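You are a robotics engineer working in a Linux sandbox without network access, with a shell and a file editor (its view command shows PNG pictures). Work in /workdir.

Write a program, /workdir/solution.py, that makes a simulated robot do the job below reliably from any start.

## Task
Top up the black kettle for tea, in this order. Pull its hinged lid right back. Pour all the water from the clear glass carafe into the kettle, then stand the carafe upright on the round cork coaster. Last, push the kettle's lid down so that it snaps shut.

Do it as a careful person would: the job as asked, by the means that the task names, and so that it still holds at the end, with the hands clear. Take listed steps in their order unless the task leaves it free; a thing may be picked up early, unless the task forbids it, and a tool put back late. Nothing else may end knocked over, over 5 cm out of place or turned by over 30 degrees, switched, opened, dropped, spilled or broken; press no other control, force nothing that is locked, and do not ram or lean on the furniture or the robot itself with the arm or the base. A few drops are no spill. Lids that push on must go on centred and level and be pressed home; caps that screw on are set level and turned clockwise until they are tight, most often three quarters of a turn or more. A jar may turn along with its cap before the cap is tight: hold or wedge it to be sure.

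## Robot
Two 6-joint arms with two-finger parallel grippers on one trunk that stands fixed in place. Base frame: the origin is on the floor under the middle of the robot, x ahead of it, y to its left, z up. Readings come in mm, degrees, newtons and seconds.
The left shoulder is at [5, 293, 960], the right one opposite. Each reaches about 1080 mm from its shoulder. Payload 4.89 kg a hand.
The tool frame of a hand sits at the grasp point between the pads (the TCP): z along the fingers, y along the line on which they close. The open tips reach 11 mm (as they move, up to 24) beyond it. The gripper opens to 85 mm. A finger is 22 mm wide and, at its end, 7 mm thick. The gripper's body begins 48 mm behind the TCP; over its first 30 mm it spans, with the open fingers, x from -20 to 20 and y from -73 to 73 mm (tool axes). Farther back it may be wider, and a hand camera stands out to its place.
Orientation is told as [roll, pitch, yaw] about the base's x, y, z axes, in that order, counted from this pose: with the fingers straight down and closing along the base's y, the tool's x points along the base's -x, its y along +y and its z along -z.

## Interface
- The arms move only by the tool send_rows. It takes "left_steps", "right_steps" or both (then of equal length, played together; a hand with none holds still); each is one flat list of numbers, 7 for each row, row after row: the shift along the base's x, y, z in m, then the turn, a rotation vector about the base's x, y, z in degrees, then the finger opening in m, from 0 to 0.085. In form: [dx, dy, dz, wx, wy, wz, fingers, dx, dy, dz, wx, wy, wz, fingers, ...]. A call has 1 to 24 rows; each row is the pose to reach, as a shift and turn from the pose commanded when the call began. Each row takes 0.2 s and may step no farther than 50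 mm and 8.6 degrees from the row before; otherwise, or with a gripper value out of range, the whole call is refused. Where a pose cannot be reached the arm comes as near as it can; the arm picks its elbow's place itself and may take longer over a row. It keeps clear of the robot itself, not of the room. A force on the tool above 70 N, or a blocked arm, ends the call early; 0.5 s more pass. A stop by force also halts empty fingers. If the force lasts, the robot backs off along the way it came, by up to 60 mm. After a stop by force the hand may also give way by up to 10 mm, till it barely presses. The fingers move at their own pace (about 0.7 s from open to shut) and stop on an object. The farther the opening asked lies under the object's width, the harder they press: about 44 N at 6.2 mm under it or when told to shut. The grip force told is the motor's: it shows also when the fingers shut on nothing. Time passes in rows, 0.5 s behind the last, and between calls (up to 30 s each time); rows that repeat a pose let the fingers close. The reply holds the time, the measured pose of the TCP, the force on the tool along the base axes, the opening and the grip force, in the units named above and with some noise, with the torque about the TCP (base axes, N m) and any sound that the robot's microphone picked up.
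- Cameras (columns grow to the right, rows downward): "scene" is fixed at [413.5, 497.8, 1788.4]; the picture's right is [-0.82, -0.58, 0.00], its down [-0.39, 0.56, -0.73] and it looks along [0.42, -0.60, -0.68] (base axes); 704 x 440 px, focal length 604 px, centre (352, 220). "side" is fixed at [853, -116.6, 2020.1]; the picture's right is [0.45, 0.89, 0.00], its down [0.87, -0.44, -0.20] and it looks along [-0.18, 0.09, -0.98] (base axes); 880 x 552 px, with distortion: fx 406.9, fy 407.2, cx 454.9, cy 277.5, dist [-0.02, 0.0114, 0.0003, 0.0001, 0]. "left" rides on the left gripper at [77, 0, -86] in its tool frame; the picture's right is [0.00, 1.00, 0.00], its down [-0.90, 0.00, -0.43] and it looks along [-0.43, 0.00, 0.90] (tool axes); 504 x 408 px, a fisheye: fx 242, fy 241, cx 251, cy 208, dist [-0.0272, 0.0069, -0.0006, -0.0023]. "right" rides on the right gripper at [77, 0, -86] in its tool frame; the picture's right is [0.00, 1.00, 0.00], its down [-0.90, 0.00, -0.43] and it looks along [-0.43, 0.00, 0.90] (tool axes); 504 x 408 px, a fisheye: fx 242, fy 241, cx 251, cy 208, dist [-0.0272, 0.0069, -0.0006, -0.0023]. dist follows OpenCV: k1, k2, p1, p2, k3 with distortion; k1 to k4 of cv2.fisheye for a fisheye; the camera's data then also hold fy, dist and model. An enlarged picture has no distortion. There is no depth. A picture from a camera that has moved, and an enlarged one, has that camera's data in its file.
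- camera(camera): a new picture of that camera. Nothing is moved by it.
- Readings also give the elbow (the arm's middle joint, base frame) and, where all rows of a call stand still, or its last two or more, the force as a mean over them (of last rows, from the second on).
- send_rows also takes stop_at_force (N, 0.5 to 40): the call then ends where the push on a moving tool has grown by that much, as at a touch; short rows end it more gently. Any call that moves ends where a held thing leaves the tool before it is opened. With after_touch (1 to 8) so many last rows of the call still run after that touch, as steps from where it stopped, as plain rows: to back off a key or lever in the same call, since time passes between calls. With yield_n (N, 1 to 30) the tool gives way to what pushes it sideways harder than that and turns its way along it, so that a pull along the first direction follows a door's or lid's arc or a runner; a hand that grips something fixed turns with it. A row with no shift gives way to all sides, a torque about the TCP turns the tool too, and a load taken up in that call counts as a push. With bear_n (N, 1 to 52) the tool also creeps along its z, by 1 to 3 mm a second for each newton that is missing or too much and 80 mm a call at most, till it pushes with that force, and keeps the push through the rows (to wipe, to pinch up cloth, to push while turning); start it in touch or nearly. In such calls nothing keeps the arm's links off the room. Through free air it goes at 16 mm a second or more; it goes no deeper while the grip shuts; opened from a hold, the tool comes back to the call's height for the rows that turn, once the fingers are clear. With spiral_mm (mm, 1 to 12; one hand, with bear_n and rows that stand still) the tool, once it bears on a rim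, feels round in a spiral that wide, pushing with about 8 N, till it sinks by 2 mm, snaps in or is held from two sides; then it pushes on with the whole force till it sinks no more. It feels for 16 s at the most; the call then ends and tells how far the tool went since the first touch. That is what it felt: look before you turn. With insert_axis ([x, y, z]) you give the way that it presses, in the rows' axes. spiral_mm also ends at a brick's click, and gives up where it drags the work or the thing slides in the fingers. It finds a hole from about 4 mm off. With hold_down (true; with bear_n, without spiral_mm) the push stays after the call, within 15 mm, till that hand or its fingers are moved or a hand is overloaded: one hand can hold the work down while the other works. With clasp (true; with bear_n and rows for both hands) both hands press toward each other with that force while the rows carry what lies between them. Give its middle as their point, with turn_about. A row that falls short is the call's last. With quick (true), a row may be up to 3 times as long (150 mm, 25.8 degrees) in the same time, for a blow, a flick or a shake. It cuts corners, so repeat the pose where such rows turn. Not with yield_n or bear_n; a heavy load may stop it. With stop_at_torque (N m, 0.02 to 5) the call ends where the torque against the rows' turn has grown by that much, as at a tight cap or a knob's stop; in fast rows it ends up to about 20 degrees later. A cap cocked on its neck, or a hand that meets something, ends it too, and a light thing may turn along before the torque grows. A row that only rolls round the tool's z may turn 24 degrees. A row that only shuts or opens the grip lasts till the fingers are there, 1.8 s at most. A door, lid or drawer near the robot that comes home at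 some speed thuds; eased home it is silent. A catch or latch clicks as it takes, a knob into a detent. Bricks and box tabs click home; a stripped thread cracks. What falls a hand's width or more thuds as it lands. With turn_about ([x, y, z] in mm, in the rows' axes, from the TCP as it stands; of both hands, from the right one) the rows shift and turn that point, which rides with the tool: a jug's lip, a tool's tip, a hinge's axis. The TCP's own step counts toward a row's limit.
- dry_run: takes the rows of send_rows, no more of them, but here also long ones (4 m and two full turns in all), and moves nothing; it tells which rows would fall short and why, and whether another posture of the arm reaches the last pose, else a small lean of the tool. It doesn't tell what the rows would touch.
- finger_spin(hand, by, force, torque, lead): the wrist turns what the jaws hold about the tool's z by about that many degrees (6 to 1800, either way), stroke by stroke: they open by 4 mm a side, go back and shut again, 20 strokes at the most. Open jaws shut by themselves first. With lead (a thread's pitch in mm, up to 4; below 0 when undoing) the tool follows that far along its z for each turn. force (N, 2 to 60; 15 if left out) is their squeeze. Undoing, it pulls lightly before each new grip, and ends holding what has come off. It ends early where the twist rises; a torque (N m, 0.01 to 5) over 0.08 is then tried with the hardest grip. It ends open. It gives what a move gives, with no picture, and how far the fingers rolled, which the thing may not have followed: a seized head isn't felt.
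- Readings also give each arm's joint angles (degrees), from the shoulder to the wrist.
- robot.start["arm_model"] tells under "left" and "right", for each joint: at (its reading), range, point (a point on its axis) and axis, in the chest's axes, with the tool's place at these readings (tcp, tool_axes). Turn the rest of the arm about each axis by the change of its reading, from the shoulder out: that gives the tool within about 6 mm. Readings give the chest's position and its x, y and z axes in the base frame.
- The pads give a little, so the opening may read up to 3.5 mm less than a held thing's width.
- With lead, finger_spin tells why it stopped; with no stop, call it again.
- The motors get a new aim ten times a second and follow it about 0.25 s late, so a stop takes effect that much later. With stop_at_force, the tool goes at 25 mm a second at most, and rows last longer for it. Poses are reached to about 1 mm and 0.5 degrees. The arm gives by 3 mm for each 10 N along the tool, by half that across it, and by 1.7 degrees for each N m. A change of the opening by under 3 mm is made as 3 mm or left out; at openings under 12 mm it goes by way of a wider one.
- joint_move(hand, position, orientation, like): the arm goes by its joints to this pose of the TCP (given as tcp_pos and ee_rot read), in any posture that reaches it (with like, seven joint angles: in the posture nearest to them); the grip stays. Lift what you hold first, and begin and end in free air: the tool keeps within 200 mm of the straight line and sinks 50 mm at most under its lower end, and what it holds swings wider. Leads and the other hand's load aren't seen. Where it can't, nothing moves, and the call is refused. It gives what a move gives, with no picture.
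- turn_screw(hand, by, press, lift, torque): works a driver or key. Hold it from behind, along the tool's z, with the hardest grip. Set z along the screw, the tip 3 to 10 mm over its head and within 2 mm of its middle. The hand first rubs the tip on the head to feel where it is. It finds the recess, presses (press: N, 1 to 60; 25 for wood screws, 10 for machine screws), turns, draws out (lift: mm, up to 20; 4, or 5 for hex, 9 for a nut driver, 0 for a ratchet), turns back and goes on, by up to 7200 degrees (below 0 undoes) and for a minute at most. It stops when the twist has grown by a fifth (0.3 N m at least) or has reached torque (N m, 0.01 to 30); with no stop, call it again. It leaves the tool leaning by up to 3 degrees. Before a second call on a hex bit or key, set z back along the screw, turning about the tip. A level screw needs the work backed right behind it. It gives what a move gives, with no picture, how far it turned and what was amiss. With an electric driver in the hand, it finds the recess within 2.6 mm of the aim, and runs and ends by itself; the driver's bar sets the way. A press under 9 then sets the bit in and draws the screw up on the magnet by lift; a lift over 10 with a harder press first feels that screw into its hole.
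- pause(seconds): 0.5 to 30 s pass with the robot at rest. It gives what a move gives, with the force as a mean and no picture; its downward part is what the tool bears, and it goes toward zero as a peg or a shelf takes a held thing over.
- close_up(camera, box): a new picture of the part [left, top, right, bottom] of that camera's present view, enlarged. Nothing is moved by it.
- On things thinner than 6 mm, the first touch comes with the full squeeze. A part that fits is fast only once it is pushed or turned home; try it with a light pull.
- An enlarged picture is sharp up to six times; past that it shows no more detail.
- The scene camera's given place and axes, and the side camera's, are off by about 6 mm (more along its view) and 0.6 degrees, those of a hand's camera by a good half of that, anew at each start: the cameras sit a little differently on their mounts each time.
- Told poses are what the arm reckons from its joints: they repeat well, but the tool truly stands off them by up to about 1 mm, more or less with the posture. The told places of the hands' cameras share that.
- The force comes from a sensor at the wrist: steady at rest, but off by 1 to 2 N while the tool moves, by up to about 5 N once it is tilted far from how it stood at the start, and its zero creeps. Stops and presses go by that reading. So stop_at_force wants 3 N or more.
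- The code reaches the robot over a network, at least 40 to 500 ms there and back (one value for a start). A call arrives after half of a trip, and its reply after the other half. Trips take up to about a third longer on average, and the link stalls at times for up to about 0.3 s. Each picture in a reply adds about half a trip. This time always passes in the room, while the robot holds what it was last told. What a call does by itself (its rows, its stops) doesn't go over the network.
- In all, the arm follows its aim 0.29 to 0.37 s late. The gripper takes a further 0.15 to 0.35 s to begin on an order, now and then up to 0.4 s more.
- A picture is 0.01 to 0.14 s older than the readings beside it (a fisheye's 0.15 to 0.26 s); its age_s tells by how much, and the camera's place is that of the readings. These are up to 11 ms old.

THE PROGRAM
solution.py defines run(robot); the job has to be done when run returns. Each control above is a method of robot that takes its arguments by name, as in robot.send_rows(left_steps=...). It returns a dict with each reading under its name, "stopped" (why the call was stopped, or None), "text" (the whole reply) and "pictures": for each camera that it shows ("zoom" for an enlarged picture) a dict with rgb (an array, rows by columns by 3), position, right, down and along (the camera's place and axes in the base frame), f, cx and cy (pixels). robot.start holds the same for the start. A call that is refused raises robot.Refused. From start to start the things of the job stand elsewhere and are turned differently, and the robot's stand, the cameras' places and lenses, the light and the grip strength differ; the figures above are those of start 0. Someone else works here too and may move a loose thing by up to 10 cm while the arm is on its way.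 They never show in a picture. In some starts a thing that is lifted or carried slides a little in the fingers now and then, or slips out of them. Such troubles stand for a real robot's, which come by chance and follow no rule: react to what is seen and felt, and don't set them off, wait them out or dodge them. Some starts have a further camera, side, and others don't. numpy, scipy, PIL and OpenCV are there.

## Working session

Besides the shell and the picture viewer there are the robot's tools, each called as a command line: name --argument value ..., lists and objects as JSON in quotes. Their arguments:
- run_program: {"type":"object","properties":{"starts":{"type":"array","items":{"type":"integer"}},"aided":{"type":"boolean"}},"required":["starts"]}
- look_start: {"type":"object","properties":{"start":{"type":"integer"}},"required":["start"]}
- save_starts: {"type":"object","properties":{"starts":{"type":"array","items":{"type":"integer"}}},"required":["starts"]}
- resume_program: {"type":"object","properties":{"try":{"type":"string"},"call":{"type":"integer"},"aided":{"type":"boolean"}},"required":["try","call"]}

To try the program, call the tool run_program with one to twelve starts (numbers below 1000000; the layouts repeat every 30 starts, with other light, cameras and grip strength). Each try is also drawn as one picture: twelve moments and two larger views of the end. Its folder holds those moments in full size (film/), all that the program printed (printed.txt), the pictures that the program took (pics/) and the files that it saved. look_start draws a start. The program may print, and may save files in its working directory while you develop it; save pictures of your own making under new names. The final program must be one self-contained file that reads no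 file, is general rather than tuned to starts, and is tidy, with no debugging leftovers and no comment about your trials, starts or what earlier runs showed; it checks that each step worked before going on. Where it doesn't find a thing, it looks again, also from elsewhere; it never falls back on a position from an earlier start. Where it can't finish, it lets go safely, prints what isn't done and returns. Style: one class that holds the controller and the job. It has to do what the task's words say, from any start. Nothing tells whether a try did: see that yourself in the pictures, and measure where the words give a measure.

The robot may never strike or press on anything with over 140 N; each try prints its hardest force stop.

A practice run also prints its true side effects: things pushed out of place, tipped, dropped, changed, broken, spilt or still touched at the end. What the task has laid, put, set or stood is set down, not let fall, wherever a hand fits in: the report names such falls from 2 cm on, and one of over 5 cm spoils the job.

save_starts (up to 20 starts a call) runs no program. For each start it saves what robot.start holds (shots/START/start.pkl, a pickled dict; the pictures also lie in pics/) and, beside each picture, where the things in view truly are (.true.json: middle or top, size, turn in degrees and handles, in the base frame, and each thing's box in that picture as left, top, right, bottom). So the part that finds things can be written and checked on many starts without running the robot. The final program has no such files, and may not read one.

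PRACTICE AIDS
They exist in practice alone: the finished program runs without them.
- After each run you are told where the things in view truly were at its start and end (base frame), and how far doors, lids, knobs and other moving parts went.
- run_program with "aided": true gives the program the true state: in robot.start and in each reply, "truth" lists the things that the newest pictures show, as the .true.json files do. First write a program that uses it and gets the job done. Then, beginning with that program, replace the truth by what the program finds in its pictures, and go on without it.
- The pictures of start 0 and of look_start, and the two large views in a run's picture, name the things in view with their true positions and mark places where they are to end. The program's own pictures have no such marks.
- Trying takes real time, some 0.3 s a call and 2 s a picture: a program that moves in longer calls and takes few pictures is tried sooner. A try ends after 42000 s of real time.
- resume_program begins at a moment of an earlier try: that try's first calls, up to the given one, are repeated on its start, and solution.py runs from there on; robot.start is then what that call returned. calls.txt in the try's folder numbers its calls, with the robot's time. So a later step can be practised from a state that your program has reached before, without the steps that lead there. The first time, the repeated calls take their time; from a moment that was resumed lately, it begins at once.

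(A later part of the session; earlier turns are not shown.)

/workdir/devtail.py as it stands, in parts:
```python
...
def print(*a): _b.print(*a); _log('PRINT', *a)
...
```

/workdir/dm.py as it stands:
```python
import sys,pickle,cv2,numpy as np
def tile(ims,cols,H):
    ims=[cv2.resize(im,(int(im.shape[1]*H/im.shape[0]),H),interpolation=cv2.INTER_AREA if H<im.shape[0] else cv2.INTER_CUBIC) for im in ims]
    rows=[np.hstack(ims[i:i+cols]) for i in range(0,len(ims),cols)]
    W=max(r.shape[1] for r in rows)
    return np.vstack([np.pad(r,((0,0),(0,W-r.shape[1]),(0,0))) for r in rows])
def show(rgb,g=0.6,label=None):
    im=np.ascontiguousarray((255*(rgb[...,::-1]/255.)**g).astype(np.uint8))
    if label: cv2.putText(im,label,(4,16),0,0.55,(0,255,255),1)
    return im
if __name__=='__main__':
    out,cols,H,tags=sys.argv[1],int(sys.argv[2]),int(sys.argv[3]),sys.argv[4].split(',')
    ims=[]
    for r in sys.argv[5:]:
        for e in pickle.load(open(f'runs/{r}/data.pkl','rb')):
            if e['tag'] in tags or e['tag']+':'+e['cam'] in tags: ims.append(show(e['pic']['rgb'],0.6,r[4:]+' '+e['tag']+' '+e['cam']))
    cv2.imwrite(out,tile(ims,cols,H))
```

run_program --starts '[31,33,34,36,39,40,42,45,46,47,48,60]' --aided true

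```text
start 31: the program ran to its end; ended at 260 s after 142 calls; force stops 0; side effects: none; picture: runs/017_start31/film.png
truly, at the start (base frame, mm): kettle lid middle [901.0, 85.0, 1060.0], turned to -0.0 degrees (shut 0.0, open 82.0); carafe middle [1062.0, -166.0, 970.0], turned -68.0 degrees; kettle middle [900.0, 57.0, 959.0], turned -90.0 degrees; coaster middle [609.0, -224.0, 848.0], turned 97.0 degrees
truly, at the end (base frame, mm): kettle lid middle [901.0, 84.0, 1060.0], turned to -0.0 degrees (shut 0.0, open 82.0); carafe middle [610.0, -223.0, 976.0], turned -50.0 degrees; kettle middle [900.0, 56.0, 959.0], turned -91.0 degrees; coaster middle [609.0, -224.0, 848.0], turned 97.0 degrees
truly, parts that move: kettle lid turns from 0 (shut) to 82 (open) degrees: -0 at the start, -0 to 82 on the way, -0 at the end; kettle switch turns from 0 (shut) to 14 (open) degrees: 0 at the start, 0 to 0 on the way, 0 at the end; kitchen scale tare button slides from 0 (shut) to 2 (open) mm: -0 at the start, -0 to -0 on the way, -0 at the end; top sink counter drawer slides from 0 (shut) to 485 (open) mm: 0 at the start, 0 to 0 on the way, 0 at the end; tap spout turns from 0 (shut) to 60 (open) degrees: 0 at the start, 0 to 0 on the way, 0 at the end
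Done: the water is in the kettle, the carafe is on the coaster and the lid is shut.

start 33: the program ran to its end; ended at 237 s after 142 calls; force stops 0; side effects: none; picture: runs/017_start33/film.png
truly, at the start (base frame, mm): kettle lid middle [851.0, 85.0, 1060.0], turned to -0.0 degrees (shut 0.0, open 82.0); carafe middle [861.0, -259.0, 970.0], turned 34.0 degrees; kettle middle [850.0, 57.0, 959.0], turned -90.0 degrees; coaster middle [599.0, -241.0, 848.0], turned 80.0 degrees
truly, at the end (base frame, mm): kettle lid middle [851.0, 84.0, 1060.0], turned to -0.0 degrees (shut 0.0, open 82.0); carafe middle [599.0, -243.0, 976.0], turned 53.0 degrees; kettle middle [850.0, 56.0, 959.0], turned -91.0 degrees; coaster middle [599.0, -241.0, 848.0], turned 80.0 degrees
truly, parts that move: kettle lid turns from 0 (shut) to 82 (open) degrees: -0 at the start, -0 to 82 on the way, -0 at the end; kettle switch turns from 0 (shut) to 14 (open) degrees: 0 at the start, 0 to 0 on the way, 0 at the end; kitchen scale tare button slides from 0 (shut) to 2 (open) mm: -0 at the start, -0 to -0 on the way, -0 at the end; top sink counter drawer slides from 0 (shut) to 485 (open) mm: 0 at the start, 0 to 0 on the way, 0 at the end; tap spout turns from 0 (shut) to 60 (open) degrees: 0 at the start, 0 to 0 on the way, 0 at the end
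Done: the water is in the kettle, the carafe is on the coaster and the lid is shut.

start 34: the program ran to its end; ended at 298 s after 142 calls; force stops 0; side effects: none; picture: runs/017_start34/film.png
truly, at the start (base frame, mm): kettle lid middle [851.0, 85.0, 1060.0], turned to -0.0 degrees (shut 0.0, open 82.0); carafe middle [836.0, -248.0, 970.0], turned 77.0 degrees; kettle middle [850.0, 57.0, 959.0], turned -90.0 degrees; coaster middle [757.0, -100.0, 848.0], turned -111.0 degrees
truly, at the end (base frame, mm): kettle lid middle [851.0, 84.0, 1060.0], turned to -0.0 degrees (shut 0.0, open 82.0); carafe middle [759.0, -100.0, 976.0], turned 100.0 degrees; kettle middle [850.0, 56.0, 959.0], turned -90.0 degrees; coaster middle [757.0, -100.0, 848.0], turned -111.0 degrees
truly, parts that move: kettle lid turns from 0 (shut) to 82 (open) degrees: -0 at the start, -0 to 81.9 on the way, -0 at the end; kettle switch turns from 0 (shut) to 14 (open) degrees: 0 at the start, 0 to 0 on the way, 0 at the end; kitchen scale tare button slides from 0 (shut) to 2 (open) mm: -0 at the start, -0 to -0 on the way, -0 at the end; top sink counter drawer slides from 0 (shut) to 485 (open) mm: 0 at the start, 0 to 0 on the way, 0 at the end; tap spout turns from 0 (shut) to 60 (open) degrees: 0 at the start, 0 to 0 on the way, 0 at the end
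Done: the water is in the kettle, the carafe is on the coaster and the lid is shut.

start 36: the program ran to its end; ended at 246 s after 142 calls; force stops 0; side effects: none; picture: runs/017_start36/film.png
truly, at the start (base frame, mm): kettle lid middle [951.0, 135.0, 1060.0], turned to -0.0 degrees (shut 0.0, open 82.0); carafe middle [1034.0, -204.0, 970.0], turned 125.0 degrees; kettle middle [950.0, 107.0, 959.0], turned -90.0 degrees; coaster middle [741.0, -158.0, 848.0], turned -122.0 degrees
truly, at the end (base frame, mm): kettle lid middle [952.0, 131.0, 1060.0], turned to -0.0 degrees (shut 0.0, open 82.0); carafe middle [745.0, -157.0, 976.0], turned 145.0 degrees; kettle middle [951.0, 103.0, 959.0], turned -90.0 degrees; coaster middle [741.0, -158.0, 848.0], turned -122.0 degrees
truly, parts that move: kettle lid turns from 0 (shut) to 82 (open) degrees: -0 at the start, -0 to 82 on the way, -0 at the end; kettle switch turns from 0 (shut) to 14 (open) degrees: 0 at the start, 0 to 0 on the way, 0 at the end; kitchen scale tare button slides from 0 (shut) to 2 (open) mm: -0 at the start, -0 to -0 on the way, -0 at the end; top sink counter drawer slides from 0 (shut) to 485 (open) mm: 0 at the start, 0 to 0 on the way, 0 at the end; tap spout turns from 0 (shut) to 60 (open) degrees: 0 at the start, 0 to 0 on the way, 0 at the end
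Done: the water is in the kettle, the carafe is on the coaster and the lid is shut.

start 39: the program ran to its end; ended at 269 s after 144 calls; force stops 0; side effects: none; picture: runs/017_start39/film.png
truly, at the start (base frame, mm): kettle lid middle [901.0, 85.0, 1060.0], turned to -0.0 degrees (shut 0.0, open 82.0); carafe middle [1000.0, -159.0, 970.0], turned 18.0 degrees; kettle middle [900.0, 57.0, 959.0], turned -90.0 degrees; coaster middle [700.0, -268.0, 848.0], turned 24.0 degrees
truly, at the end (base frame, mm): kettle lid middle [902.0, 83.0, 1060.0], turned to -0.0 degrees (shut 0.0, open 82.0); carafe middle [699.0, -265.0, 976.0], turned 39.0 degrees; kettle middle [901.0, 55.0, 959.0], turned -91.0 degrees; coaster middle [700.0, -268.0, 848.0], turned 24.0 degrees
truly, parts that move: kettle lid turns from 0 (shut) to 82 (open) degrees: -0 at the start, -0 to 82 on the way, -0 at the end; kettle switch turns from 0 (shut) to 14 (open) degrees: 0 at the start, 0 to 0 on the way, 0 at the end; kitchen scale tare button slides from 0 (shut) to 2 (open) mm: -0 at the start, -0 to -0 on the way, -0 at the end; top sink counter drawer slides from 0 (shut) to 485 (open) mm: 0 at the start, 0 to 0 on the way, 0 at the end; tap spout turns from 0 (shut) to 60 (open) degrees: 0 at the start, 0 to 0 on the way, 0 at the end
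Done: the water is in the kettle, the carafe is on the coaster and the lid is shut.

start 40: the program ran to its end; ended at 238 s after 142 calls; force stops 0; side effects: none; picture: runs/017_start40/film.png
truly, at the start (base frame, mm): kettle lid middle [901.0, 85.0, 1060.0], turned to -0.0 degrees (shut 0.0, open 82.0); carafe middle [983.0, -182.0, 970.0], turned 99.0 degrees; kettle middle [900.0, 57.0, 959.0], turned -90.0 degrees; coaster middle [657.0, -244.0, 848.0], turned -66.0 degrees
truly, at the end (base frame, mm): kettle lid middle [901.0, 82.0, 1060.0], turned to -0.0 degrees (shut 0.0, open 82.0); carafe middle [658.0, -245.0, 976.0], turned 111.0 degrees; kettle middle [900.0, 54.0, 959.0], turned -90.0 degrees; coaster middle [657.0, -244.0, 848.0], turned -66.0 degrees
truly, parts that move: kettle lid turns from 0 (shut) to 82 (open) degrees: -0 at the start, -0 to 81.8 on the way, -0 at the end; kettle switch turns from 0 (shut) to 14 (open) degrees: 0 at the start, 0 to 0 on the way, 0 at the end; kitchen scale tare button slides from 0 (shut) to 2 (open) mm: -0 at the start, -0 to -0 on the way, -0 at the end; top sink counter drawer slides from 0 (shut) to 485 (open) mm: 0 at the start, 0 to 0 on the way, 0 at the end; tap spout turns from 0 (shut) to 60 (open) degrees: 0 at the start, 0 to 0 on the way, 0 at the end
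Done: the water is in the kettle, the carafe is on the coaster and the lid is shut.

start 42: the program ran to its end; ended at 240 s after 142 calls; force stops 0; side effects: none; picture: runs/017_start42/film.png
truly, at the start (base frame, mm): kettle lid middle [901.0, 135.0, 1060.0], turned to -0.0 degrees (shut 0.0, open 82.0); carafe middle [926.0, -110.0, 970.0], turned -96.0 degrees; kettle middle [900.0, 107.0, 959.0], turned -90.0 degrees; coaster middle [623.0, -198.0, 848.0], turned 130.0 degrees
truly, at the end (base frame, mm): kettle lid middle [903.0, 130.0, 1060.0], turned to -0.0 degrees (shut 0.0, open 82.0); carafe middle [623.0, -197.0, 976.0], turned -83.0 degrees; kettle middle [902.0, 102.0, 959.0], turned -90.0 degrees; coaster middle [623.0, -198.0, 848.0], turned 130.0 degrees
truly, parts that move: kettle lid turns from 0 (shut) to 82 (open) degrees: -0 at the start, -0 to 81.8 on the way, -0 at the end; kettle switch turns from 0 (shut) to 14 (open) degrees: 0 at the start, 0 to 0 on the way, 0 at the end; kitchen scale tare button slides from 0 (shut) to 2 (open) mm: -0 at the start, -0 to -0 on the way, -0 at the end; top sink counter drawer slides from 0 (shut) to 485 (open) mm: 0 at the start, 0 to 0 on the way, 0 at the end
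Done: the water is in the kettle, the carafe is on the coaster and the lid is shut.

start 45: the program ran to its end; ended at 296 s after 143 calls; force stops 0; side effects: none; picture: runs/017_start45/film.png
truly, at the start (base frame, mm): kettle lid middle [901.0, 185.0, 1060.0], turned to -0.0 degrees (shut 0.0, open 82.0); carafe middle [985.0, -108.0, 970.0], turned 178.0 degrees; kettle middle [900.0, 157.0, 959.0], turned -90.0 degrees; coaster middle [673.0, -104.0, 848.0], turned 76.0 degrees
truly, at the end (base frame, mm): kettle lid middle [904.0, 183.0, 1060.0], turned to -0.0 degrees (shut 0.0, open 82.0); carafe middle [674.0, -103.0, 976.0], turned -162.0 degrees; kettle middle [903.0, 155.0, 959.0], turned -91.0 degrees; coaster middle [673.0, -104.0, 848.0], turned 76.0 degrees
truly, parts that move: kettle lid turns from 0 (shut) to 82 (open) degrees: -0 at the start, -0 to 81.8 on the way, -0 at the end; kettle switch turns from 0 (shut) to 14 (open) degrees: 0 at the start, 0 to 0 on the way, 0 at the end; kitchen scale tare button slides from 0 (shut) to 2 (open) mm: -0 at the start, -0 to -0 on the way, -0 at the end; top sink counter drawer slides from 0 (shut) to 485 (open) mm: 0 at the start, 0 to 0 on the way, 0 at the end; tap spout turns from 0 (shut) to 60 (open) degrees: 0 at the start, 0 to 0 on the way, 0 at the end
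Done: the water is in the kettle, the carafe is on the coaster and the lid is shut.

start 46: the program ran to its end; ended at 235 s after 142 calls; force stops 0; side effects: none; picture: runs/017_start46/film.png
truly, at the start (base frame, mm): kettle lid middle [851.0, 85.0, 1060.0], turned to -0.0 degrees (shut 0.0, open 82.0); carafe middle [826.0, -164.0, 970.0], turned -58.0 degrees; kettle middle [850.0, 57.0, 959.0], turned -90.0 degrees; coaster middle [659.0, -243.0, 848.0], turned 79.0 degrees
truly, at the end (base frame, mm): kettle lid middle [852.0, 83.0, 1060.0], turned to -0.0 degrees (shut 0.0, open 82.0); carafe middle [662.0, -242.0, 976.0], turned -47.0 degrees; kettle middle [850.0, 55.0, 959.0], turned -91.0 degrees; coaster middle [659.0, -243.0, 848.0], turned 79.0 degrees
truly, parts that move: kettle lid turns from 0 (shut) to 82 (open) degrees: -0 at the start, -0 to 81.9 on the way, -0 at the end; kettle switch turns from 0 (shut) to 14 (open) degrees: 0 at the start, 0 to 0 on the way, 0 at the end; kitchen scale tare button slides from 0 (shut) to 2 (open) mm: -0 at the start, -0 to -0 on the way, -0 at the end; top sink counter drawer slides from 0 (shut) to 485 (open) mm: 0 at the start, 0 to 0 on the way, 0 at the end
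Done: the water is in the kettle, the carafe is on the coaster and the lid is shut.

start 47: the program ran to its end; ended at 274 s after 142 calls; force stops 0; side effects: none; picture: runs/017_start47/film.png
truly, at the start (base frame, mm): kettle lid middle [901.0, 85.0, 1060.0], turned to -0.0 degrees (shut 0.0, open 82.0); carafe middle [803.0, -166.0, 970.0], turned -149.0 degrees; kettle middle [900.0, 57.0, 959.0], turned -90.0 degrees; coaster middle [643.0, -181.0, 848.0], turned 178.0 degrees
truly, at the end (base frame, mm): kettle lid middle [901.0, 83.0, 1060.0], turned to -0.0 degrees (shut 0.0, open 82.0); carafe middle [643.0, -181.0, 976.0], turned -132.0 degrees; kettle middle [901.0, 55.0, 959.0], turned -90.0 degrees; coaster middle [643.0, -181.0, 848.0], turned 178.0 degrees
truly, parts that move: kettle lid turns from 0 (shut) to 82 (open) degrees: -0 at the start, -0 to 81.9 on the way, -0 at the end; kettle switch turns from 0 (shut) to 14 (open) degrees: 0 at the start, 0 to 0 on the way, 0 at the end; kitchen scale tare button slides from 0 (shut) to 2 (open) mm: -0 at the start, -0 to -0 on the way, -0 at the end; top sink counter drawer slides from 0 (shut) to 485 (open) mm: 0 at the start, 0 to 0 on the way, 0 at the end
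Done: the water is in the kettle, the carafe is on the coaster and the lid is shut.

start 48: the program ran to its end; ended at 269 s after 142 calls; force stops 0; side effects: none; picture: runs/017_start48/film.png
truly, at the start (base frame, mm): kettle lid middle [901.0, 85.0, 1060.0], turned to -0.0 degrees (shut 0.0, open 82.0); carafe middle [825.0, -246.0, 970.0], turned 110.0 degrees; kettle middle [900.0, 57.0, 959.0], turned -90.0 degrees; coaster middle [663.0, -161.0, 848.0], turned 4.0 degrees
truly, at the end (base frame, mm): kettle lid middle [902.0, 82.0, 1060.0], turned to -0.0 degrees (shut 0.0, open 82.0); carafe middle [663.0, -160.0, 976.0], turned 133.0 degrees; kettle middle [901.0, 54.0, 959.0], turned -91.0 degrees; coaster middle [663.0, -161.0, 848.0], turned 5.0 degrees
truly, parts that move: kettle lid turns from 0 (shut) to 82 (open) degrees: -0 at the start, -0 to 82 on the way, -0 at the end; kettle switch turns from 0 (shut) to 14 (open) degrees: 0 at the start, 0 to 0 on the way, 0 at the end; kitchen scale tare button slides from 0 (shut) to 2 (open) mm: -0 at the start, -0 to -0 on the way, -0 at the end; top sink counter drawer slides from 0 (shut) to 485 (open) mm: 0 at the start, 0 to 0 on the way, 0 at the end; tap spout turns from 0 (shut) to 60 (open) degrees: 0 at the start, 0 to 0 on the way, 0 at the end
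Done: the water is in the kettle, the carafe is on the coaster and the lid is shut.

start 60: the program ran to its end; ended at 266 s after 145 calls; force stops 0; side effects: none; picture: runs/017_start60/film.png
truly, at the start (base frame, mm): kettle lid middle [951.0, 135.0, 1060.0], turned to -0.0 degrees (shut 0.0, open 82.0); carafe middle [1060.0, -228.0, 970.0], turned 68.0 degrees; kettle middle [950.0, 107.0, 959.0], turned -90.0 degrees; coaster middle [760.0, -207.0, 848.0], turned 62.0 degrees
truly, at the end (base frame, mm): kettle lid middle [951.0, 135.0, 1060.0], turned to -0.0 degrees (shut 0.0, open 82.0); carafe middle [760.0, -207.0, 976.0], turned 87.0 degrees; kettle middle [950.0, 107.0, 959.0], turned -91.0 degrees; coaster middle [760.0, -207.0, 848.0], turned 62.0 degrees
truly, parts that move: kettle lid turns from 0 (shut) to 82 (open) degrees: -0 at the start, -0 to 82 on the way, -0 at the end; kettle switch turns from 0 (shut) to 14 (open) degrees: 0 at the start, 0 to 0 on the way, 0 at the end; top sink counter drawer slides from 0 (shut) to 485 (open) mm: 0 at the start, 0 to 0 on the way, 0 at the end; tap spout turns from 0 (shut) to 60 (open) degrees: 0 at the start, 0 to 0 on the way, 0 at the end; tap lever turns from 0 (shut) to 40 (open) degrees: 0 at the start, 0 to 0 on the way, 0 at the end
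Done: the water is in the kettle, the carafe is on the coaster and the lid is shut.
```

```bash
cd /workdir && python - <<'EOF'
import glob, re, collections, numpy as np
S = collections.defaultdict(list)
for r in sorted(glob.glob('runs/017_*')):
    odd = []
    for n, l in enumerate(open(r + '/log.txt')):
        if l.startswith('    ') and ' F [' in l:
            F = np.array(eval(l.split(' F ')[1].split(']')[0] + ']')); w = float(l.split(' w ')[1].split()[0])
            if np.linalg.norm(F) > 11: odd.append(f"{l.split()[0]}{l.split()[1]}:{np.linalg.norm(F):.0f}N/w{w:.0f}")
            if 'click' in l: odd.append('click@' + l.split()[0])
        elif l.startswith(('see_', 'find_')):
            name = l.split()[0]; v = re.findall(r' ([sm])(-?\d\.\d\d)', l)
            ss = [float(x) for k, x in v if k == 's']; mm = [float(x) for k, x in v if k == 'm']
            if ss: S[name + ' s'].append(ss[-1] if name != 'find_kettle' else ss[1])
            if mm: S[name + ' m'].append(mm[-1])
            if 'False' in l or 'raised' in l: print(r, l[:60])
        elif l.startswith('poured'): odd.append(l.strip()[:11])
    print(r[-7:], ' '.join(odd))
for k, v in sorted(S.items()): print(k, len(v), np.sort(v)[:6], np.median(v))
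EOF
grep -h '^find_kettle' runs/017_*/log.txt | cut -c1-110; for d in runs/017_*; do grep '^see_knob' $d/log.txt | grep -o 'lid-\?[0-9.]*' | tr '\n' ' '; echo; done
```

```text
start31 69.0r:31N/w25 250.4l:18N/w0 click@250.4 poured 3.20
start33 59.7r:35N/w26 228.5l:16N/w0 click@228.5 poured 4.41
start34 82.9r:33N/w25 179.9r:11N/w56 287.2l:19N/w0 click@287.2 poured 4.45
start36 63.4r:28N/w26 126.5r:14N/w56 136.8r:15N/w56 140.6r:14N/w56 144.2r:14N/w56 147.7r:15N/w56 149.2r:15N/w56 154.7r:13N/w56 175.6r:11N/w56 237.9l:20N/w0 click@237.9 poured 3.26
runs/017_start39 see_carafe False s0.33 s0.22 K[0.8 1.5 0.3] yaw0.0 lid-0.0 O
start39 73.2r:32N/w25 259.3l:18N/w0 click@259.3 poured 4.13
start40 62.6r:33N/w25 121.6r:13N/w55 129.5r:12N/w55 133.4r:12N/w55 136.9r:12N/w55 139.5r:12N/w55 141.9r:12N/w55 229.9l:14N/w0 click@229.9 poured 4.33
start42 61.7r:30N/w25 232.1l:21N/w0 click@232.1 poured 3.05
start45 78.3r:25N/w25 284.8l:20N/w0 click@284.8 poured 3.32
start46 61.1r:35N/w25 227.8l:19N/w0 click@227.8 poured 2.91
start47 73.7r:29N/w25 141.9r:14N/w55 149.7r:14N/w55 155.3r:14N/w55 159.3r:14N/w55 162.7r:14N/w55 165.2r:15N/w55 171.1r:12N/w55 264.1l:17N/w0 click@264.1 poured 4.34
start48 72.5r:31N/w25 161.2r:11N/w56 259.4l:16N/w0 click@259.4 poured 4.17
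runs/017_start60 see_carafe False s0.35 s0.22 K[ 0.8  1.4 -0.6] yaw-0.1 lid-0
start60 72.9r:31N/w25 137.6r:11N/w55 154.9r:11N/w55 159.8r:11N/w55 255.6l:19N/w0 click@255.6 poured 4.02
find_kettle m 12 [0.6  0.61 0.65 0.68 0.71 0.72] 0.72
find_kettle s 12 [0.47 0.5  0.52 0.53 0.55 0.57] 0.575
see_carafe m 72 [0.53 0.53 0.54 0.56 0.56 0.57] 0.64
see_carafe s 74 [0.22 0.22 0.45 0.47 0.47 0.48] 0.54
see_coaster m 48 [0.38 0.52 0.52 0.52 0.54 0.54] 0.77
see_coaster s 48 [0.74 0.75 0.76 0.76 0.77 0.8 ] 0.93
see_held_carafe m 48 [0.51 0.52 0.52 0.54 0.55 0.56] 0.62
see_held_carafe s 48 [0.41 0.42 0.43 0.43 0.43 0.44] 0.48
see_kettle m 72 [0.62 0.65 0.66 0.68 0.68 0.69] 0.79
see_kettle s 72 [0.37 0.39 0.39 0.4  0.43 0.43] 0.58
see_knob m 48 [0.46 0.51 0.52 0.53 0.53 0.54] 0.59
see_pads m 24 [0.74 0.77 0.78 0.79 0.8  0.84] 0.85
see_pads s 24 [0.5  0.51 0.52 0.54 0.56 0.56] 0.635
find_kettle True s0.58 s0.55 s0.50 m0.77 s0.55 s0.57 m0.79 K[ 0.2  0.5 -0.4] yaw-0.1 lid-0.0 11.7s
find_kettle True s0.65 s0.57 s0.53 m0.53 s0.63 s0.62 m0.60 K[ 0.4 -0.7 -0.7] yaw-0.3 lid0.0 11.6s
find_kettle True s0.63 s0.58 s0.57 m0.61 s0.59 s0.59 m0.61 K[ 0.5 -0.4 -0.2] yaw0.0 lid0.2 11.6s
find_kettle True s0.59 s0.53 s0.56 m0.72 s0.53 s0.57 m0.72 K[ 0.9 -0.5 -2. ] yaw-0.1 lid0.0 11.7s
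find_kettle True s0.66 s0.59 s0.61 m0.69 s0.69 s0.66 m0.74 K[0.8 1.5 0.3] yaw0.0 lid-0.0 12.0s
find_kettle True s0.67 s0.58 s0.58 m0.68 s0.64 s0.63 m0.68 K[ 0.9 -0.7 -1.1] yaw-0.0 lid0.2 11.6s
find_kettle True s0.55 s0.52 s0.55 m0.61 s0.56 s0.56 m0.65 K[ 1.3  1.  -0. ] yaw-0.2 lid0.3 11.5s
find_kettle True s0.65 s0.58 s0.56 m0.74 s0.56 s0.61 m0.78 K[ 0.2 -0.1 -0.2] yaw-0.4 lid-0.3 11.9s
find_kettle True s0.62 s0.47 s0.55 m0.72 s0.64 s0.64 m0.74 K[ 0.8 -0.5 -0.2] yaw-0.2 lid-0.1 11.5s
find_kettle True s0.63 s0.58 s0.55 m0.74 s0.64 s0.63 m0.75 K[ 0.4  0.3 -0.6] yaw-0.1 lid0.0 11.7s
find_kettle True s0.56 s0.50 s0.49 m0.69 s0.57 s0.55 m0.71 K[-0.1  0.1 -0.8] yaw-0.0 lid0.2 11.8s
find_kettle True s0.59 s0.60 s0.54 m0.73 s0.52 s0.60 m0.72 K[ 0.8  1.4 -0.6] yaw-0.1 lid-0.1 11.7s
lid0.1 lid-0.0 lid-0.3 lid-0.4 
lid0.3 lid-0.0 lid0.1 lid0.1 
lid0.1 lid-0.2 lid-0.3 lid-0.3 
lid0.7 lid-0.1 lid0.1 lid0.1 
lid0.4 lid-0.5 lid0.1 lid0.0 
lid0.3 lid-0.1 lid0.1 lid0.7 
lid0.6 lid0.1 lid-0.1 lid0.1 
lid0.2 lid-0.1 lid-0.2 lid-0.2 
lid0.3 lid-0.7 lid-0.2 lid0.3 
lid0.1 lid-0.5 lid-0.1 lid0.1 
lid0.5 lid-0.6 lid-0.2 lid-0.1 
lid-0.1 lid-0.3 lid-0.1 lid0.1 
```

```bash
cd /workdir && python - <<'EOF'
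import cv2, glob
from dm import tile, show
ims=[]
for r in sorted(glob.glob('runs/017_*')):
    f=sorted(glob.glob(r+'/pics/*_zoom.png'))
    ims.append(show(cv2.imread(f[-7])[::-1,::-1,::-1],0.7,r[-2:]))
cv2.imwrite('view/a.png',tile(ims,4,420))
EOF
```

```text
(no output)
```

View /workdir/view/a.png

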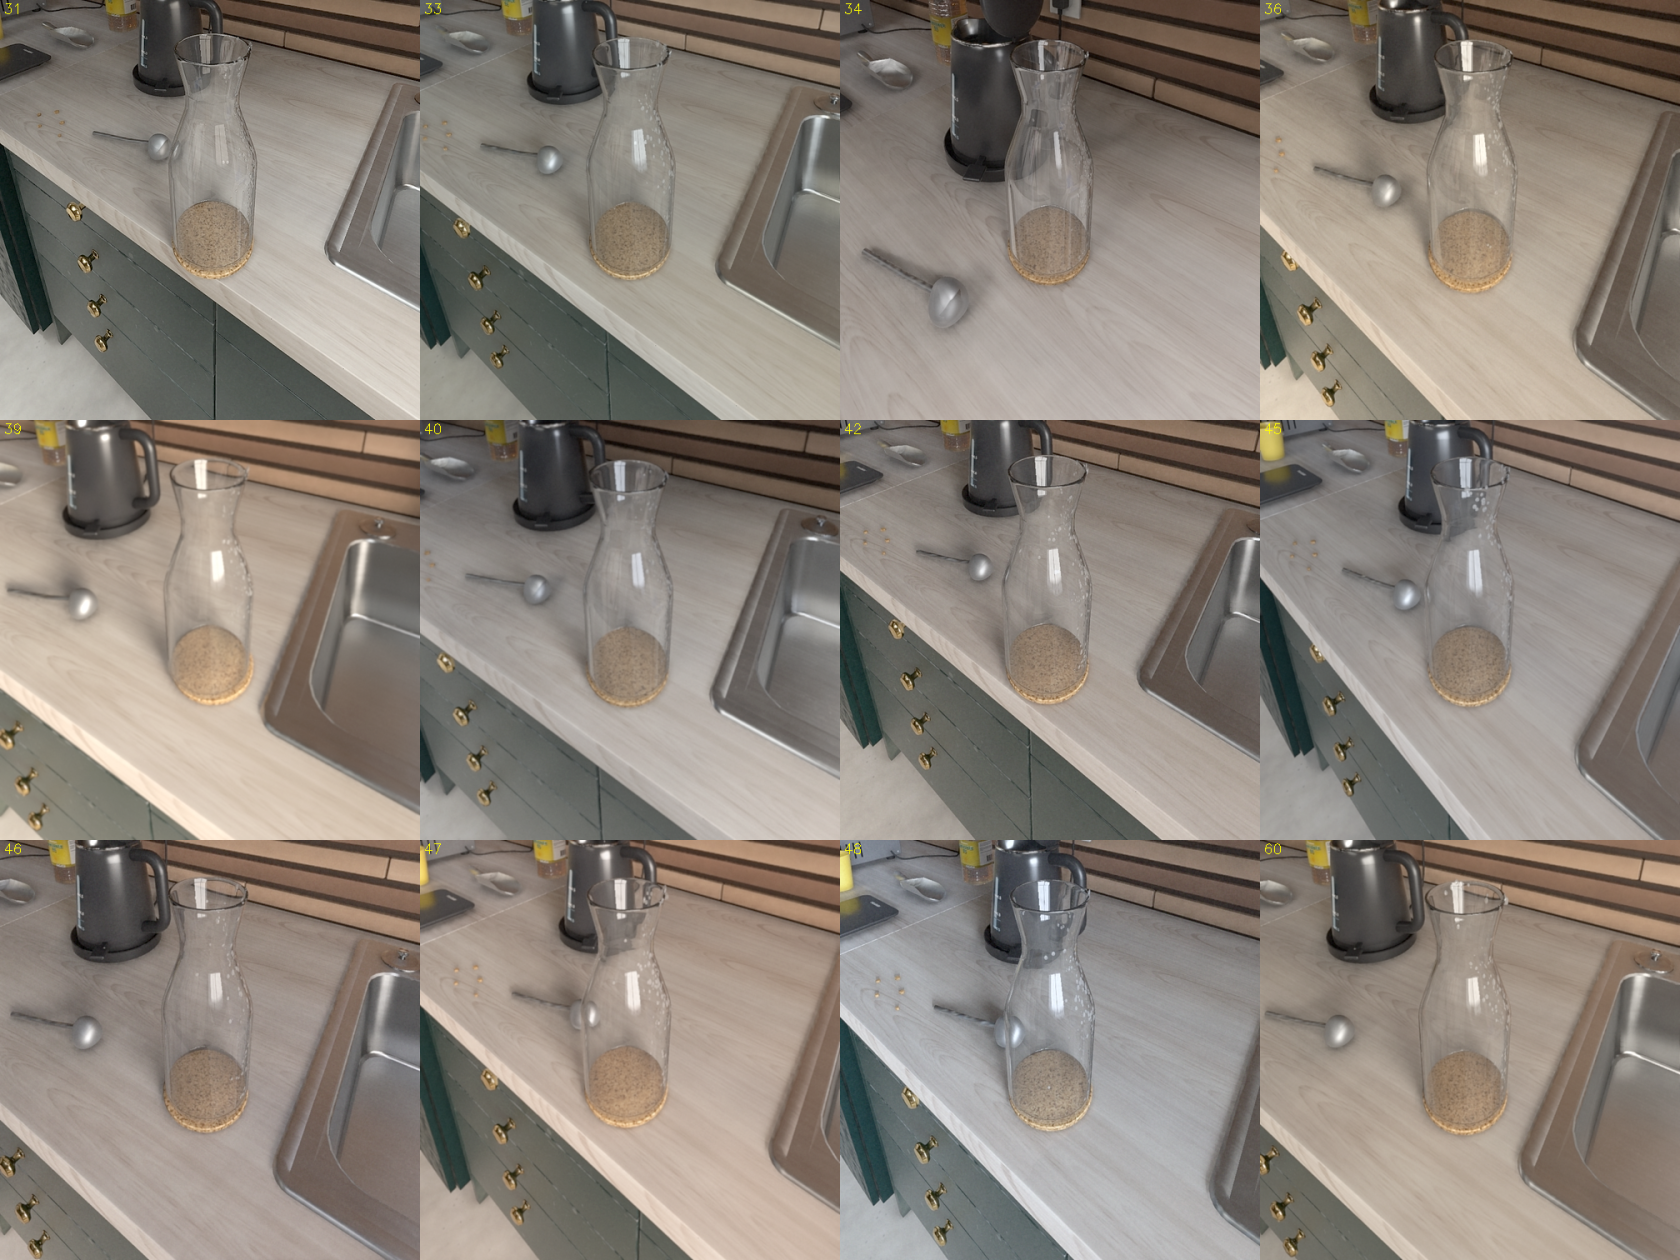

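```bash
cd /workdir && wc -l final.py && sed -n 1,330p final.py
```

```text
956 final.py
"""Top up the kettle from the carafe.

The right hand holds the kettle down while the left pulls the lid back by its knob. The right hand
pours the carafe out and stands it on the coaster; the left lowers the lid and presses it shut.
Things are found by laying the outlines of solid models over the edges in the hand cameras' pictures.

Units are mm, degrees and N. A pose is a position and a matrix whose columns are its axes.
"""
import cv2
import numpy as np
from scipy import ndimage
from scipy.spatial.transform import Rotation

X, Y, Z = np.eye(3)
LEFT, RIGHT = HANDS = 'left', 'right'


# ---------------------------------------------------------------------------------------- geometry

def turn(vector):
    return Rotation.from_rotvec(vector, degrees=True).as_matrix()


def turn_between(first, second):
    return Rotation.from_matrix(second @ first.T).as_rotvec(degrees=True)


def toward(heading):
    return turn(heading * Z) @ X


def heading_of(vector):
    return np.degrees(np.arctan2(vector[1], vector[0]))


def apart(first, second):
    """Level distance."""
    return np.linalg.norm(first[..., :2] - second[..., :2], axis=-1)


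def aim(heading, pitch=0):
    """Tool axes with the fingers pointing that way and closing level, the camera underneath."""
    return turn(heading * Z) @ turn((90 + pitch) * Y)


def behind(pose, back, up=0):
    return pose[0] - back * pose[1][:, 2] + up * Z, pose[1]


def blend(first, second, share):
    return (first[0] + share * (second[0] - first[0]),
            turn(share * turn_between(first[1], second[1])) @ first[1])


def swung(pose, pivot, vector):
    return pivot + turn(vector) @ (pose[0] - pivot), turn(vector) @ pose[1]


def grid(*values):
    return np.stack(np.meshgrid(*values, indexing='ij'), -1).reshape(-1, len(values)).astype(float)


def spaced(reach, step):
    return np.arange(-reach, reach + step / 2, step)


def steps(start, end, pace):
    """Values after start up to end, about pace apart."""
    return np.linspace(start, end, max(round(abs(end - start) / pace), 1) + 1)[1:]


def lathe(*profile):
    """Points of a round solid, from its (height, radius) pairs."""
    circle = np.array([np.cos(a) * X + np.sin(a) * Y for a in np.radians(np.arange(0, 360, 7.5))])
    return np.vstack([height * Z + radius * circle for height, radius in profile])


# ------------------------------------------------------------------------------------------ models
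# A model is a list of bodies, a body a list of convex parts, a part its shade and its points. The
# shade tells how a part stands out from what lies behind it; a hidden part only covers others.

DARK, LIGHT, FAINT, HIDDEN = 1, -1, 0, None

# The kettle's frame stands on the worktop under its middle, with y toward the spout.
KETTLE_PROFILE = [(0, 88), (22, 88), (23, 78), (212, 61), (225, 35)]
HINGE = np.array([0, -62, 215.])
KNOB = np.array([0, 13, 238.])
HANDLE_TOP = np.array([0, -87, 195.5])
RIM, LID_OPEN = 212, 82

CARAFE_PROFILE = [(0, 48.5), (112, 48.5), (188, 26.5), (205, 26.5), (250, 36)]
NECK = 196
CARAFE = [[(FAINT, lathe(*pair)) for pair in zip(CARAFE_PROFILE, CARAFE_PROFILE[1:])],
          [(FAINT, lathe((250, 35)))]]

COASTER_TOP = 6
COASTER = [[(DARK, lathe((0, 50), (COASTER_TOP, 50)))]]


def posed(model, position, axes=np.eye(3)):
    return [[(shade, points @ axes.T + position) for shade, points in body] for body in model]


def kettle_parts():
    """The parts of the power base, the jug, the spout with the handle, and the shut lid."""
    base = [lathe((0, 89.1), (23.5, 89.1))]
    jug = [lathe((23.5, 78.5), (110, 70.4), (170, 64.1), (212.4, 56.8))]
    spout = np.array([(0, 79.2, 212.4), (28, 54, 212.4), (-28, 54, 212.4), (0, 62, 180.8)])
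    ball = 11.1 * lathe(*[(np.sin(a), np.cos(a)) for a in np.radians(spaced(90, 15))])[::2]
    handle = [(0, -58, 192.9), (0, -99, 196.6), (0, -113.3, 190), (0, -122.5, 174.4),
              (0, -126.7, 82.6), (0, -114.5, 63.8), (0, -70, 49)]
    bars = [np.vstack([ball + start, ball + end]) for start, end in zip(handle, handle[1:])]
    plug = np.minimum(lathe((209.1, 54), (216, 54)), [np.inf, 36.7, np.inf])
    cover = np.minimum(lathe((214.5, 57.7), (216.7, 57.7), (223.1, 38.1), (224.9, 11.5)),
                       [np.inf, 41.2, np.inf])
    stem = lathe((222, 5.4), (234.7, 5.4)) + 12 * Y
    head = lathe((233.7, 8.5), (235.7, 11.5), (240.5, 11.5), (243, 8.5)) + 12 * Y
    return base, jug, [spout] + bars, [plug, cover, stem, head]


BASE, JUG, FITTINGS, LID = kettle_parts()
KETTLE_BULK = [[(DARK, points) for points in BASE + JUG + LID[1:2]]]
KETTLE_FITTINGS = [[(HIDDEN, points) for points in BASE + JUG] + [(DARK, points) for points in FITTINGS]]


def kettle_model(position, heading, lid, base=HIDDEN):
    lid_parts = [(points - HINGE) @ turn(lid * X).T + HINGE for points in LID]
    body = [(base, BASE[0])] + [(DARK, points) for points in JUG + FITTINGS + lid_parts]
    return posed([body], position, turn(heading * Z))


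def pads_model():
    """The finger pads of a wide open gripper, in the tool's frame."""
    model = []
    for side in (-1, 1):
        face, back, outside = side * 42.5, side * 43.9, side * 49
        model += [[(LIGHT, grid(11, [back, outside], [-26.3, 8.5]))],
                  [(DARK, grid([-11, 11], [face, back], -26.3))],
                  [(DARK, grid([-11, 11], face, [-26.3, 11])),
                   (HIDDEN, grid([-11, 11], [side * 42.8, outside], [-27, 10.5]))]]
    return model


SHOULDER = {LEFT: np.array([60, 420, 960.]), RIGHT: np.array([60, -420, 960.])}


def arm_balls(hand, pose, opening):
    """Balls (x, y, z, radius) that cover the hand, wrist and forearm; None if out of reach."""
    position, axes = pose
    side = np.sign(SHOULDER[hand][1])
    wrist = position - 242 * axes[:, 2] - SHOULDER[hand]
    ahead = toward(heading_of(wrist) + side * np.degrees(np.arcsin(134 / np.hypot(*wrist[:2]))))
    across = np.cross(Z, ahead)
    link = np.cross(axes[:, 2], across)
    bend = np.linalg.norm(link)
    if bend < 0.4:
        return None
    wrist = wrist - 100 * link / bend
    end = wrist - (wrist @ across) * across
    span = np.linalg.norm(end)
    if span > 806:
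        return None
    rise = np.arcsin(end[2] / span) + np.arccos((425 ** 2 + span ** 2 - 392 ** 2) / (850 * span))
    elbow = 425 * (np.cos(rise) * ahead + np.sin(rise) * Z)
    arm = np.vstack([wrist + np.outer([-20, 20, 60], link / bend),
                     wrist + np.outer([45, 90, 155], side * across), np.linspace(end, elbow, 9)])
    gripper = [(0, 0, -70, 32), (-44, 0, -95, 19), (-44, 0, -113, 19), (84, 9, -101, 21),
               (84, -9, -101, 21), (55, 0, -112, 14)] + [(0, 0, z, 39) for z in range(-125, -270, -28)]
    for s in (-1, 1):
        gripper += [(0, s * (opening / 2 + 17), -32, 17), (0, s * (opening / 3 + 33), -54, 18),
                    (0, s * (opening / 5 + 43), -75, 19)]
    gripper = np.array(gripper)
    return np.vstack([np.c_[gripper[:, :3] @ axes.T + position, gripper[:, 3]],
                      np.c_[arm + SHOULDER[hand], np.full(len(arm), 41)]])


def room_to_round(balls, foot, profile):
    """Least gap between balls and an upright round thing."""
    heights = np.arange(0, profile[-1][0] + 1, 5)
    outside = np.maximum(apart(balls, foot)[:, None] - np.interp(heights, *np.transpose(profile)), 0)
    return np.min(np.hypot(outside, balls[:, 2:3] - foot[2] - heights) - balls[:, 3:])


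def room_between(first, second):
    return np.min(np.linalg.norm(first[:, None, :3] - second[:, :3], axis=2) - first[:, 3:] - second[:, 3])


# ------------------------------------------------------------------------------------------ vision
# A view is an enlarged picture with its camera's data. Its mount is the shift and the turn, in the
# tool's axes, that make up for the way the camera sits on the hand.

COARSE_TO_FINE = (8, 6, 4, 3, 2, 1.5, 1.2, 1, 1)


def make_view(picture, hand, pose, mount):
    colours = picture['rgb'].astype(np.float32)
    brightness = np.log(colours @ np.float32([0.6, 0.3, 0.1]) + 12)
    return dict(hand=hand, pose=pose, mount=mount, colours=colours,
                image=cv2.GaussianBlur(brightness, (0, 0), 0.7),
                eye=np.array(picture['position']), f=picture['f'],
                axes=np.array([picture['right'], picture['down'], picture['along']]),
                centre=np.array([picture['cx'], picture['cy']]) - 0.5)


def tinted(view):
    """The view with blueness in the place of brightness, so that cork is dark."""
    colours = np.log(cv2.GaussianBlur(view['colours'], (0, 0), 1) + 12)
    return dict(view, image=colours[..., 2] - colours[..., 0])


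def project(view, points):
    (position, axes), mount = view['pose'], view['mount']
    moved = (points - position) @ turn(axes @ mount[3:]).T + position + axes @ mount[:3]
    local = (moved - view['eye']) @ view['axes'].T
    return view['centre'] + view['f'] * local[..., :2] / np.maximum(local[..., 2:], 1)


def points_of(model):
    return np.vstack([points for body in model for _, points in body])


def outline(view, model, gap):
    """Spots along the bodies' outlines: two point numbers, the share between them and the shade."""
    rows, count = [], 0
    for body in model:
        pixels = [project(view, points) for _, points in body]
        hulls = [cv2.convexHull(np.float32(p), returnPoints=False).ravel() for p in pixels]
        for part, (shade, points) in enumerate(body):
            if shade is not HIDDEN and len(hulls[part]) > 2:
                ring = np.append(hulls[part], hulls[part][0])
                run = np.append(0, np.cumsum(np.linalg.norm(np.diff(pixels[part][ring], axis=0), axis=1)))
                places = np.interp(np.arange(gap / 2, min(run[-1], 4000), gap), run, range(len(ring)))
                first, second, share = ring[places.astype(int)], ring[places.astype(int) + 1], places % 1
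                spots = pixels[part][first] + share[:, None] * (pixels[part][second] - pixels[part][first])
                free = np.ones(len(spots), bool)
                for other in set(range(len(body))) - {part}:
                    corners = pixels[other][hulls[other]]
                    normals = outward(np.roll(corners, -1, 0) - corners)
                    free &= np.max(spots @ normals.T - np.sum(corners * normals, 1), 1) > -0.15
                rows.append(np.c_[first + count, second + count, share, np.full(len(share), shade)][free])
            count += len(points)
    return np.vstack(rows)


def outward(sides):
    return sides[:, ::-1] * [1, -1] / (np.linalg.norm(sides, axis=1, keepdims=True) + 1e-9)


def spots_on(points, edges):
    """The spots of an outline on these points, and the outline's direction at each."""
    first, second = points[edges[:, 0].astype(int)], points[edges[:, 1].astype(int)]
    return first + edges[:, 2:3] * (second - first), second - first


def edge_fields(image, blur):
    """The direction of the edge at each pixel as a complex number: with, and without, its sign."""
    down, right = np.gradient(image)
    size = np.hypot(right, down)
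    unit = (right + 1j * down) / np.hypot(size, 1.5 * np.median(size) + 1e-6)
    return np.array([np.pad(ndimage.gaussian_filter(field, blur), 1) for field in (unit, unit ** 2)])


def scan(views, models, offsets, blur):
    """How well each model, shifted by each offset, lies on the views' edges (up to 1)."""
    scores = np.zeros((len(models), len(offsets)))
    for view in views:
        fields, size = edge_fields(view['image'], blur), np.array(view['image'].shape[::-1])
        for number, model in enumerate(models):
            points = points_of(model)
            if np.any(np.abs(project(view, points.mean(0)) - size / 2) > 0.7 * size):
                continue
            edges = outline(view, model, 4)
            normals = outward(spots_on(project(view, points), edges)[1]) @ [1, -1j]
            faint = edges[:, 3] == FAINT
            pixels = project(view, spots_on(points, edges)[0] + offsets[:, None])
            columns, rows = np.clip(np.rint(pixels) + 1, 0, size + 1).astype(int).transpose(2, 0, 1)
            found = fields[faint.astype(int), rows, columns]
            scores[number] += np.mean((found * np.where(faint, normals ** 2, normals * edges[:, 3])).real, 1)
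    return scores / len(views)


def search(views, model, middle, reach, step, blur):
    """Places within reach (x, y, z) of the middle and the model's score at each, the best first."""
    cells = np.ceil(np.maximum(reach, 1) / 50)
    halves = np.array(reach) / cells
    centres = middle + grid(*[half * spaced(count - 1, 2) for half, count in zip(halves, cells)])
    offsets = grid(*[spaced(half, step) for half in halves])
    scores = scan(views, [posed(model, centre) for centre in centres], offsets, blur).ravel()
    order = np.argsort(-scores)
    return (centres[:, None] + offsets).reshape(-1, 3)[order], scores[order]


def fit(views, scene, guess, spread, blurs):
    """Pull an outline onto the views' edges, with a reach that narrows from blur to blur.

    scene(values, view) gives the view and the model for these values, which lie within about spread
    of the guess. Returns the values and the least share of the outline that lies on edges in a view.
    """
    values, spread = np.array(guess, float), np.array(spread, float)
    for blur in blurs:
        matrix, pull, matches = np.diag(spread ** -2), (guess - values) / spread ** 2, []
        reach = spaced(int(2.5 * blur) + 3, 0.5)
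        for view in views:
            trials = [scene(values + 0.01 * change, view) for change in np.eye(len(values) + 1, len(values), -1)]
            pixels = [project(seen, points_of(model)) for seen, model in trials]
            edges = outline(*trials[0], 4)
            spots = spots_on(pixels[0], edges)[0]
            edges = edges[np.all((spots > 3) & (spots < np.array(view['image'].shape[::-1]) - 4), 1)]
            spots, sides = spots_on(pixels[0], edges)
            normals = outward(sides)
            slopes = np.array([np.sum((spots_on(p, edges)[0] - spots) * normals, 1) / 0.01 for p in pixels[1:]])
            strength = edge_strength(view['image'], spots, normals, edges[:, 3:], reach)
            weights = strength * np.exp(-0.5 * (reach / blur) ** 2)
            total = weights.sum(1)
            miss = weights @ reach / (total + 1e-9)
            trust = 0.3 * total / (total + 0.5) / (blur ** 2 + miss ** 2)
            matrix += (slopes * trust) @ slopes.T
            pull += 1.3 * slopes @ (trust * miss)
            matches.append(strength[:, np.abs(reach) <= 1].max(1).sum() / max(len(spots), 50))
        values += np.linalg.solve(matrix, pull)
    return values, min(matches)


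def edge_strength(image, spots, normals, shades, reach):
    """How strong an edge of the right shade is along each spot's normal, relative to the strongest."""
    line = spots[:, None] + np.r_[reach[0] - 0.5, reach, reach[-1] + 0.5][:, None] * normals[:, None]
    band = line + spaced(3, 1.5)[:, None, None, None] * outward(normals)[:, None]
    profile = ndimage.map_coordinates(image, [band[..., 1], band[..., 0]], order=1, mode='nearest').mean(0)
    rise = profile[:, 2:] - profile[:, :-2]
    rise = np.where(shades == FAINT, 3 * np.abs(rise), np.maximum(rise * shades, 0))
```

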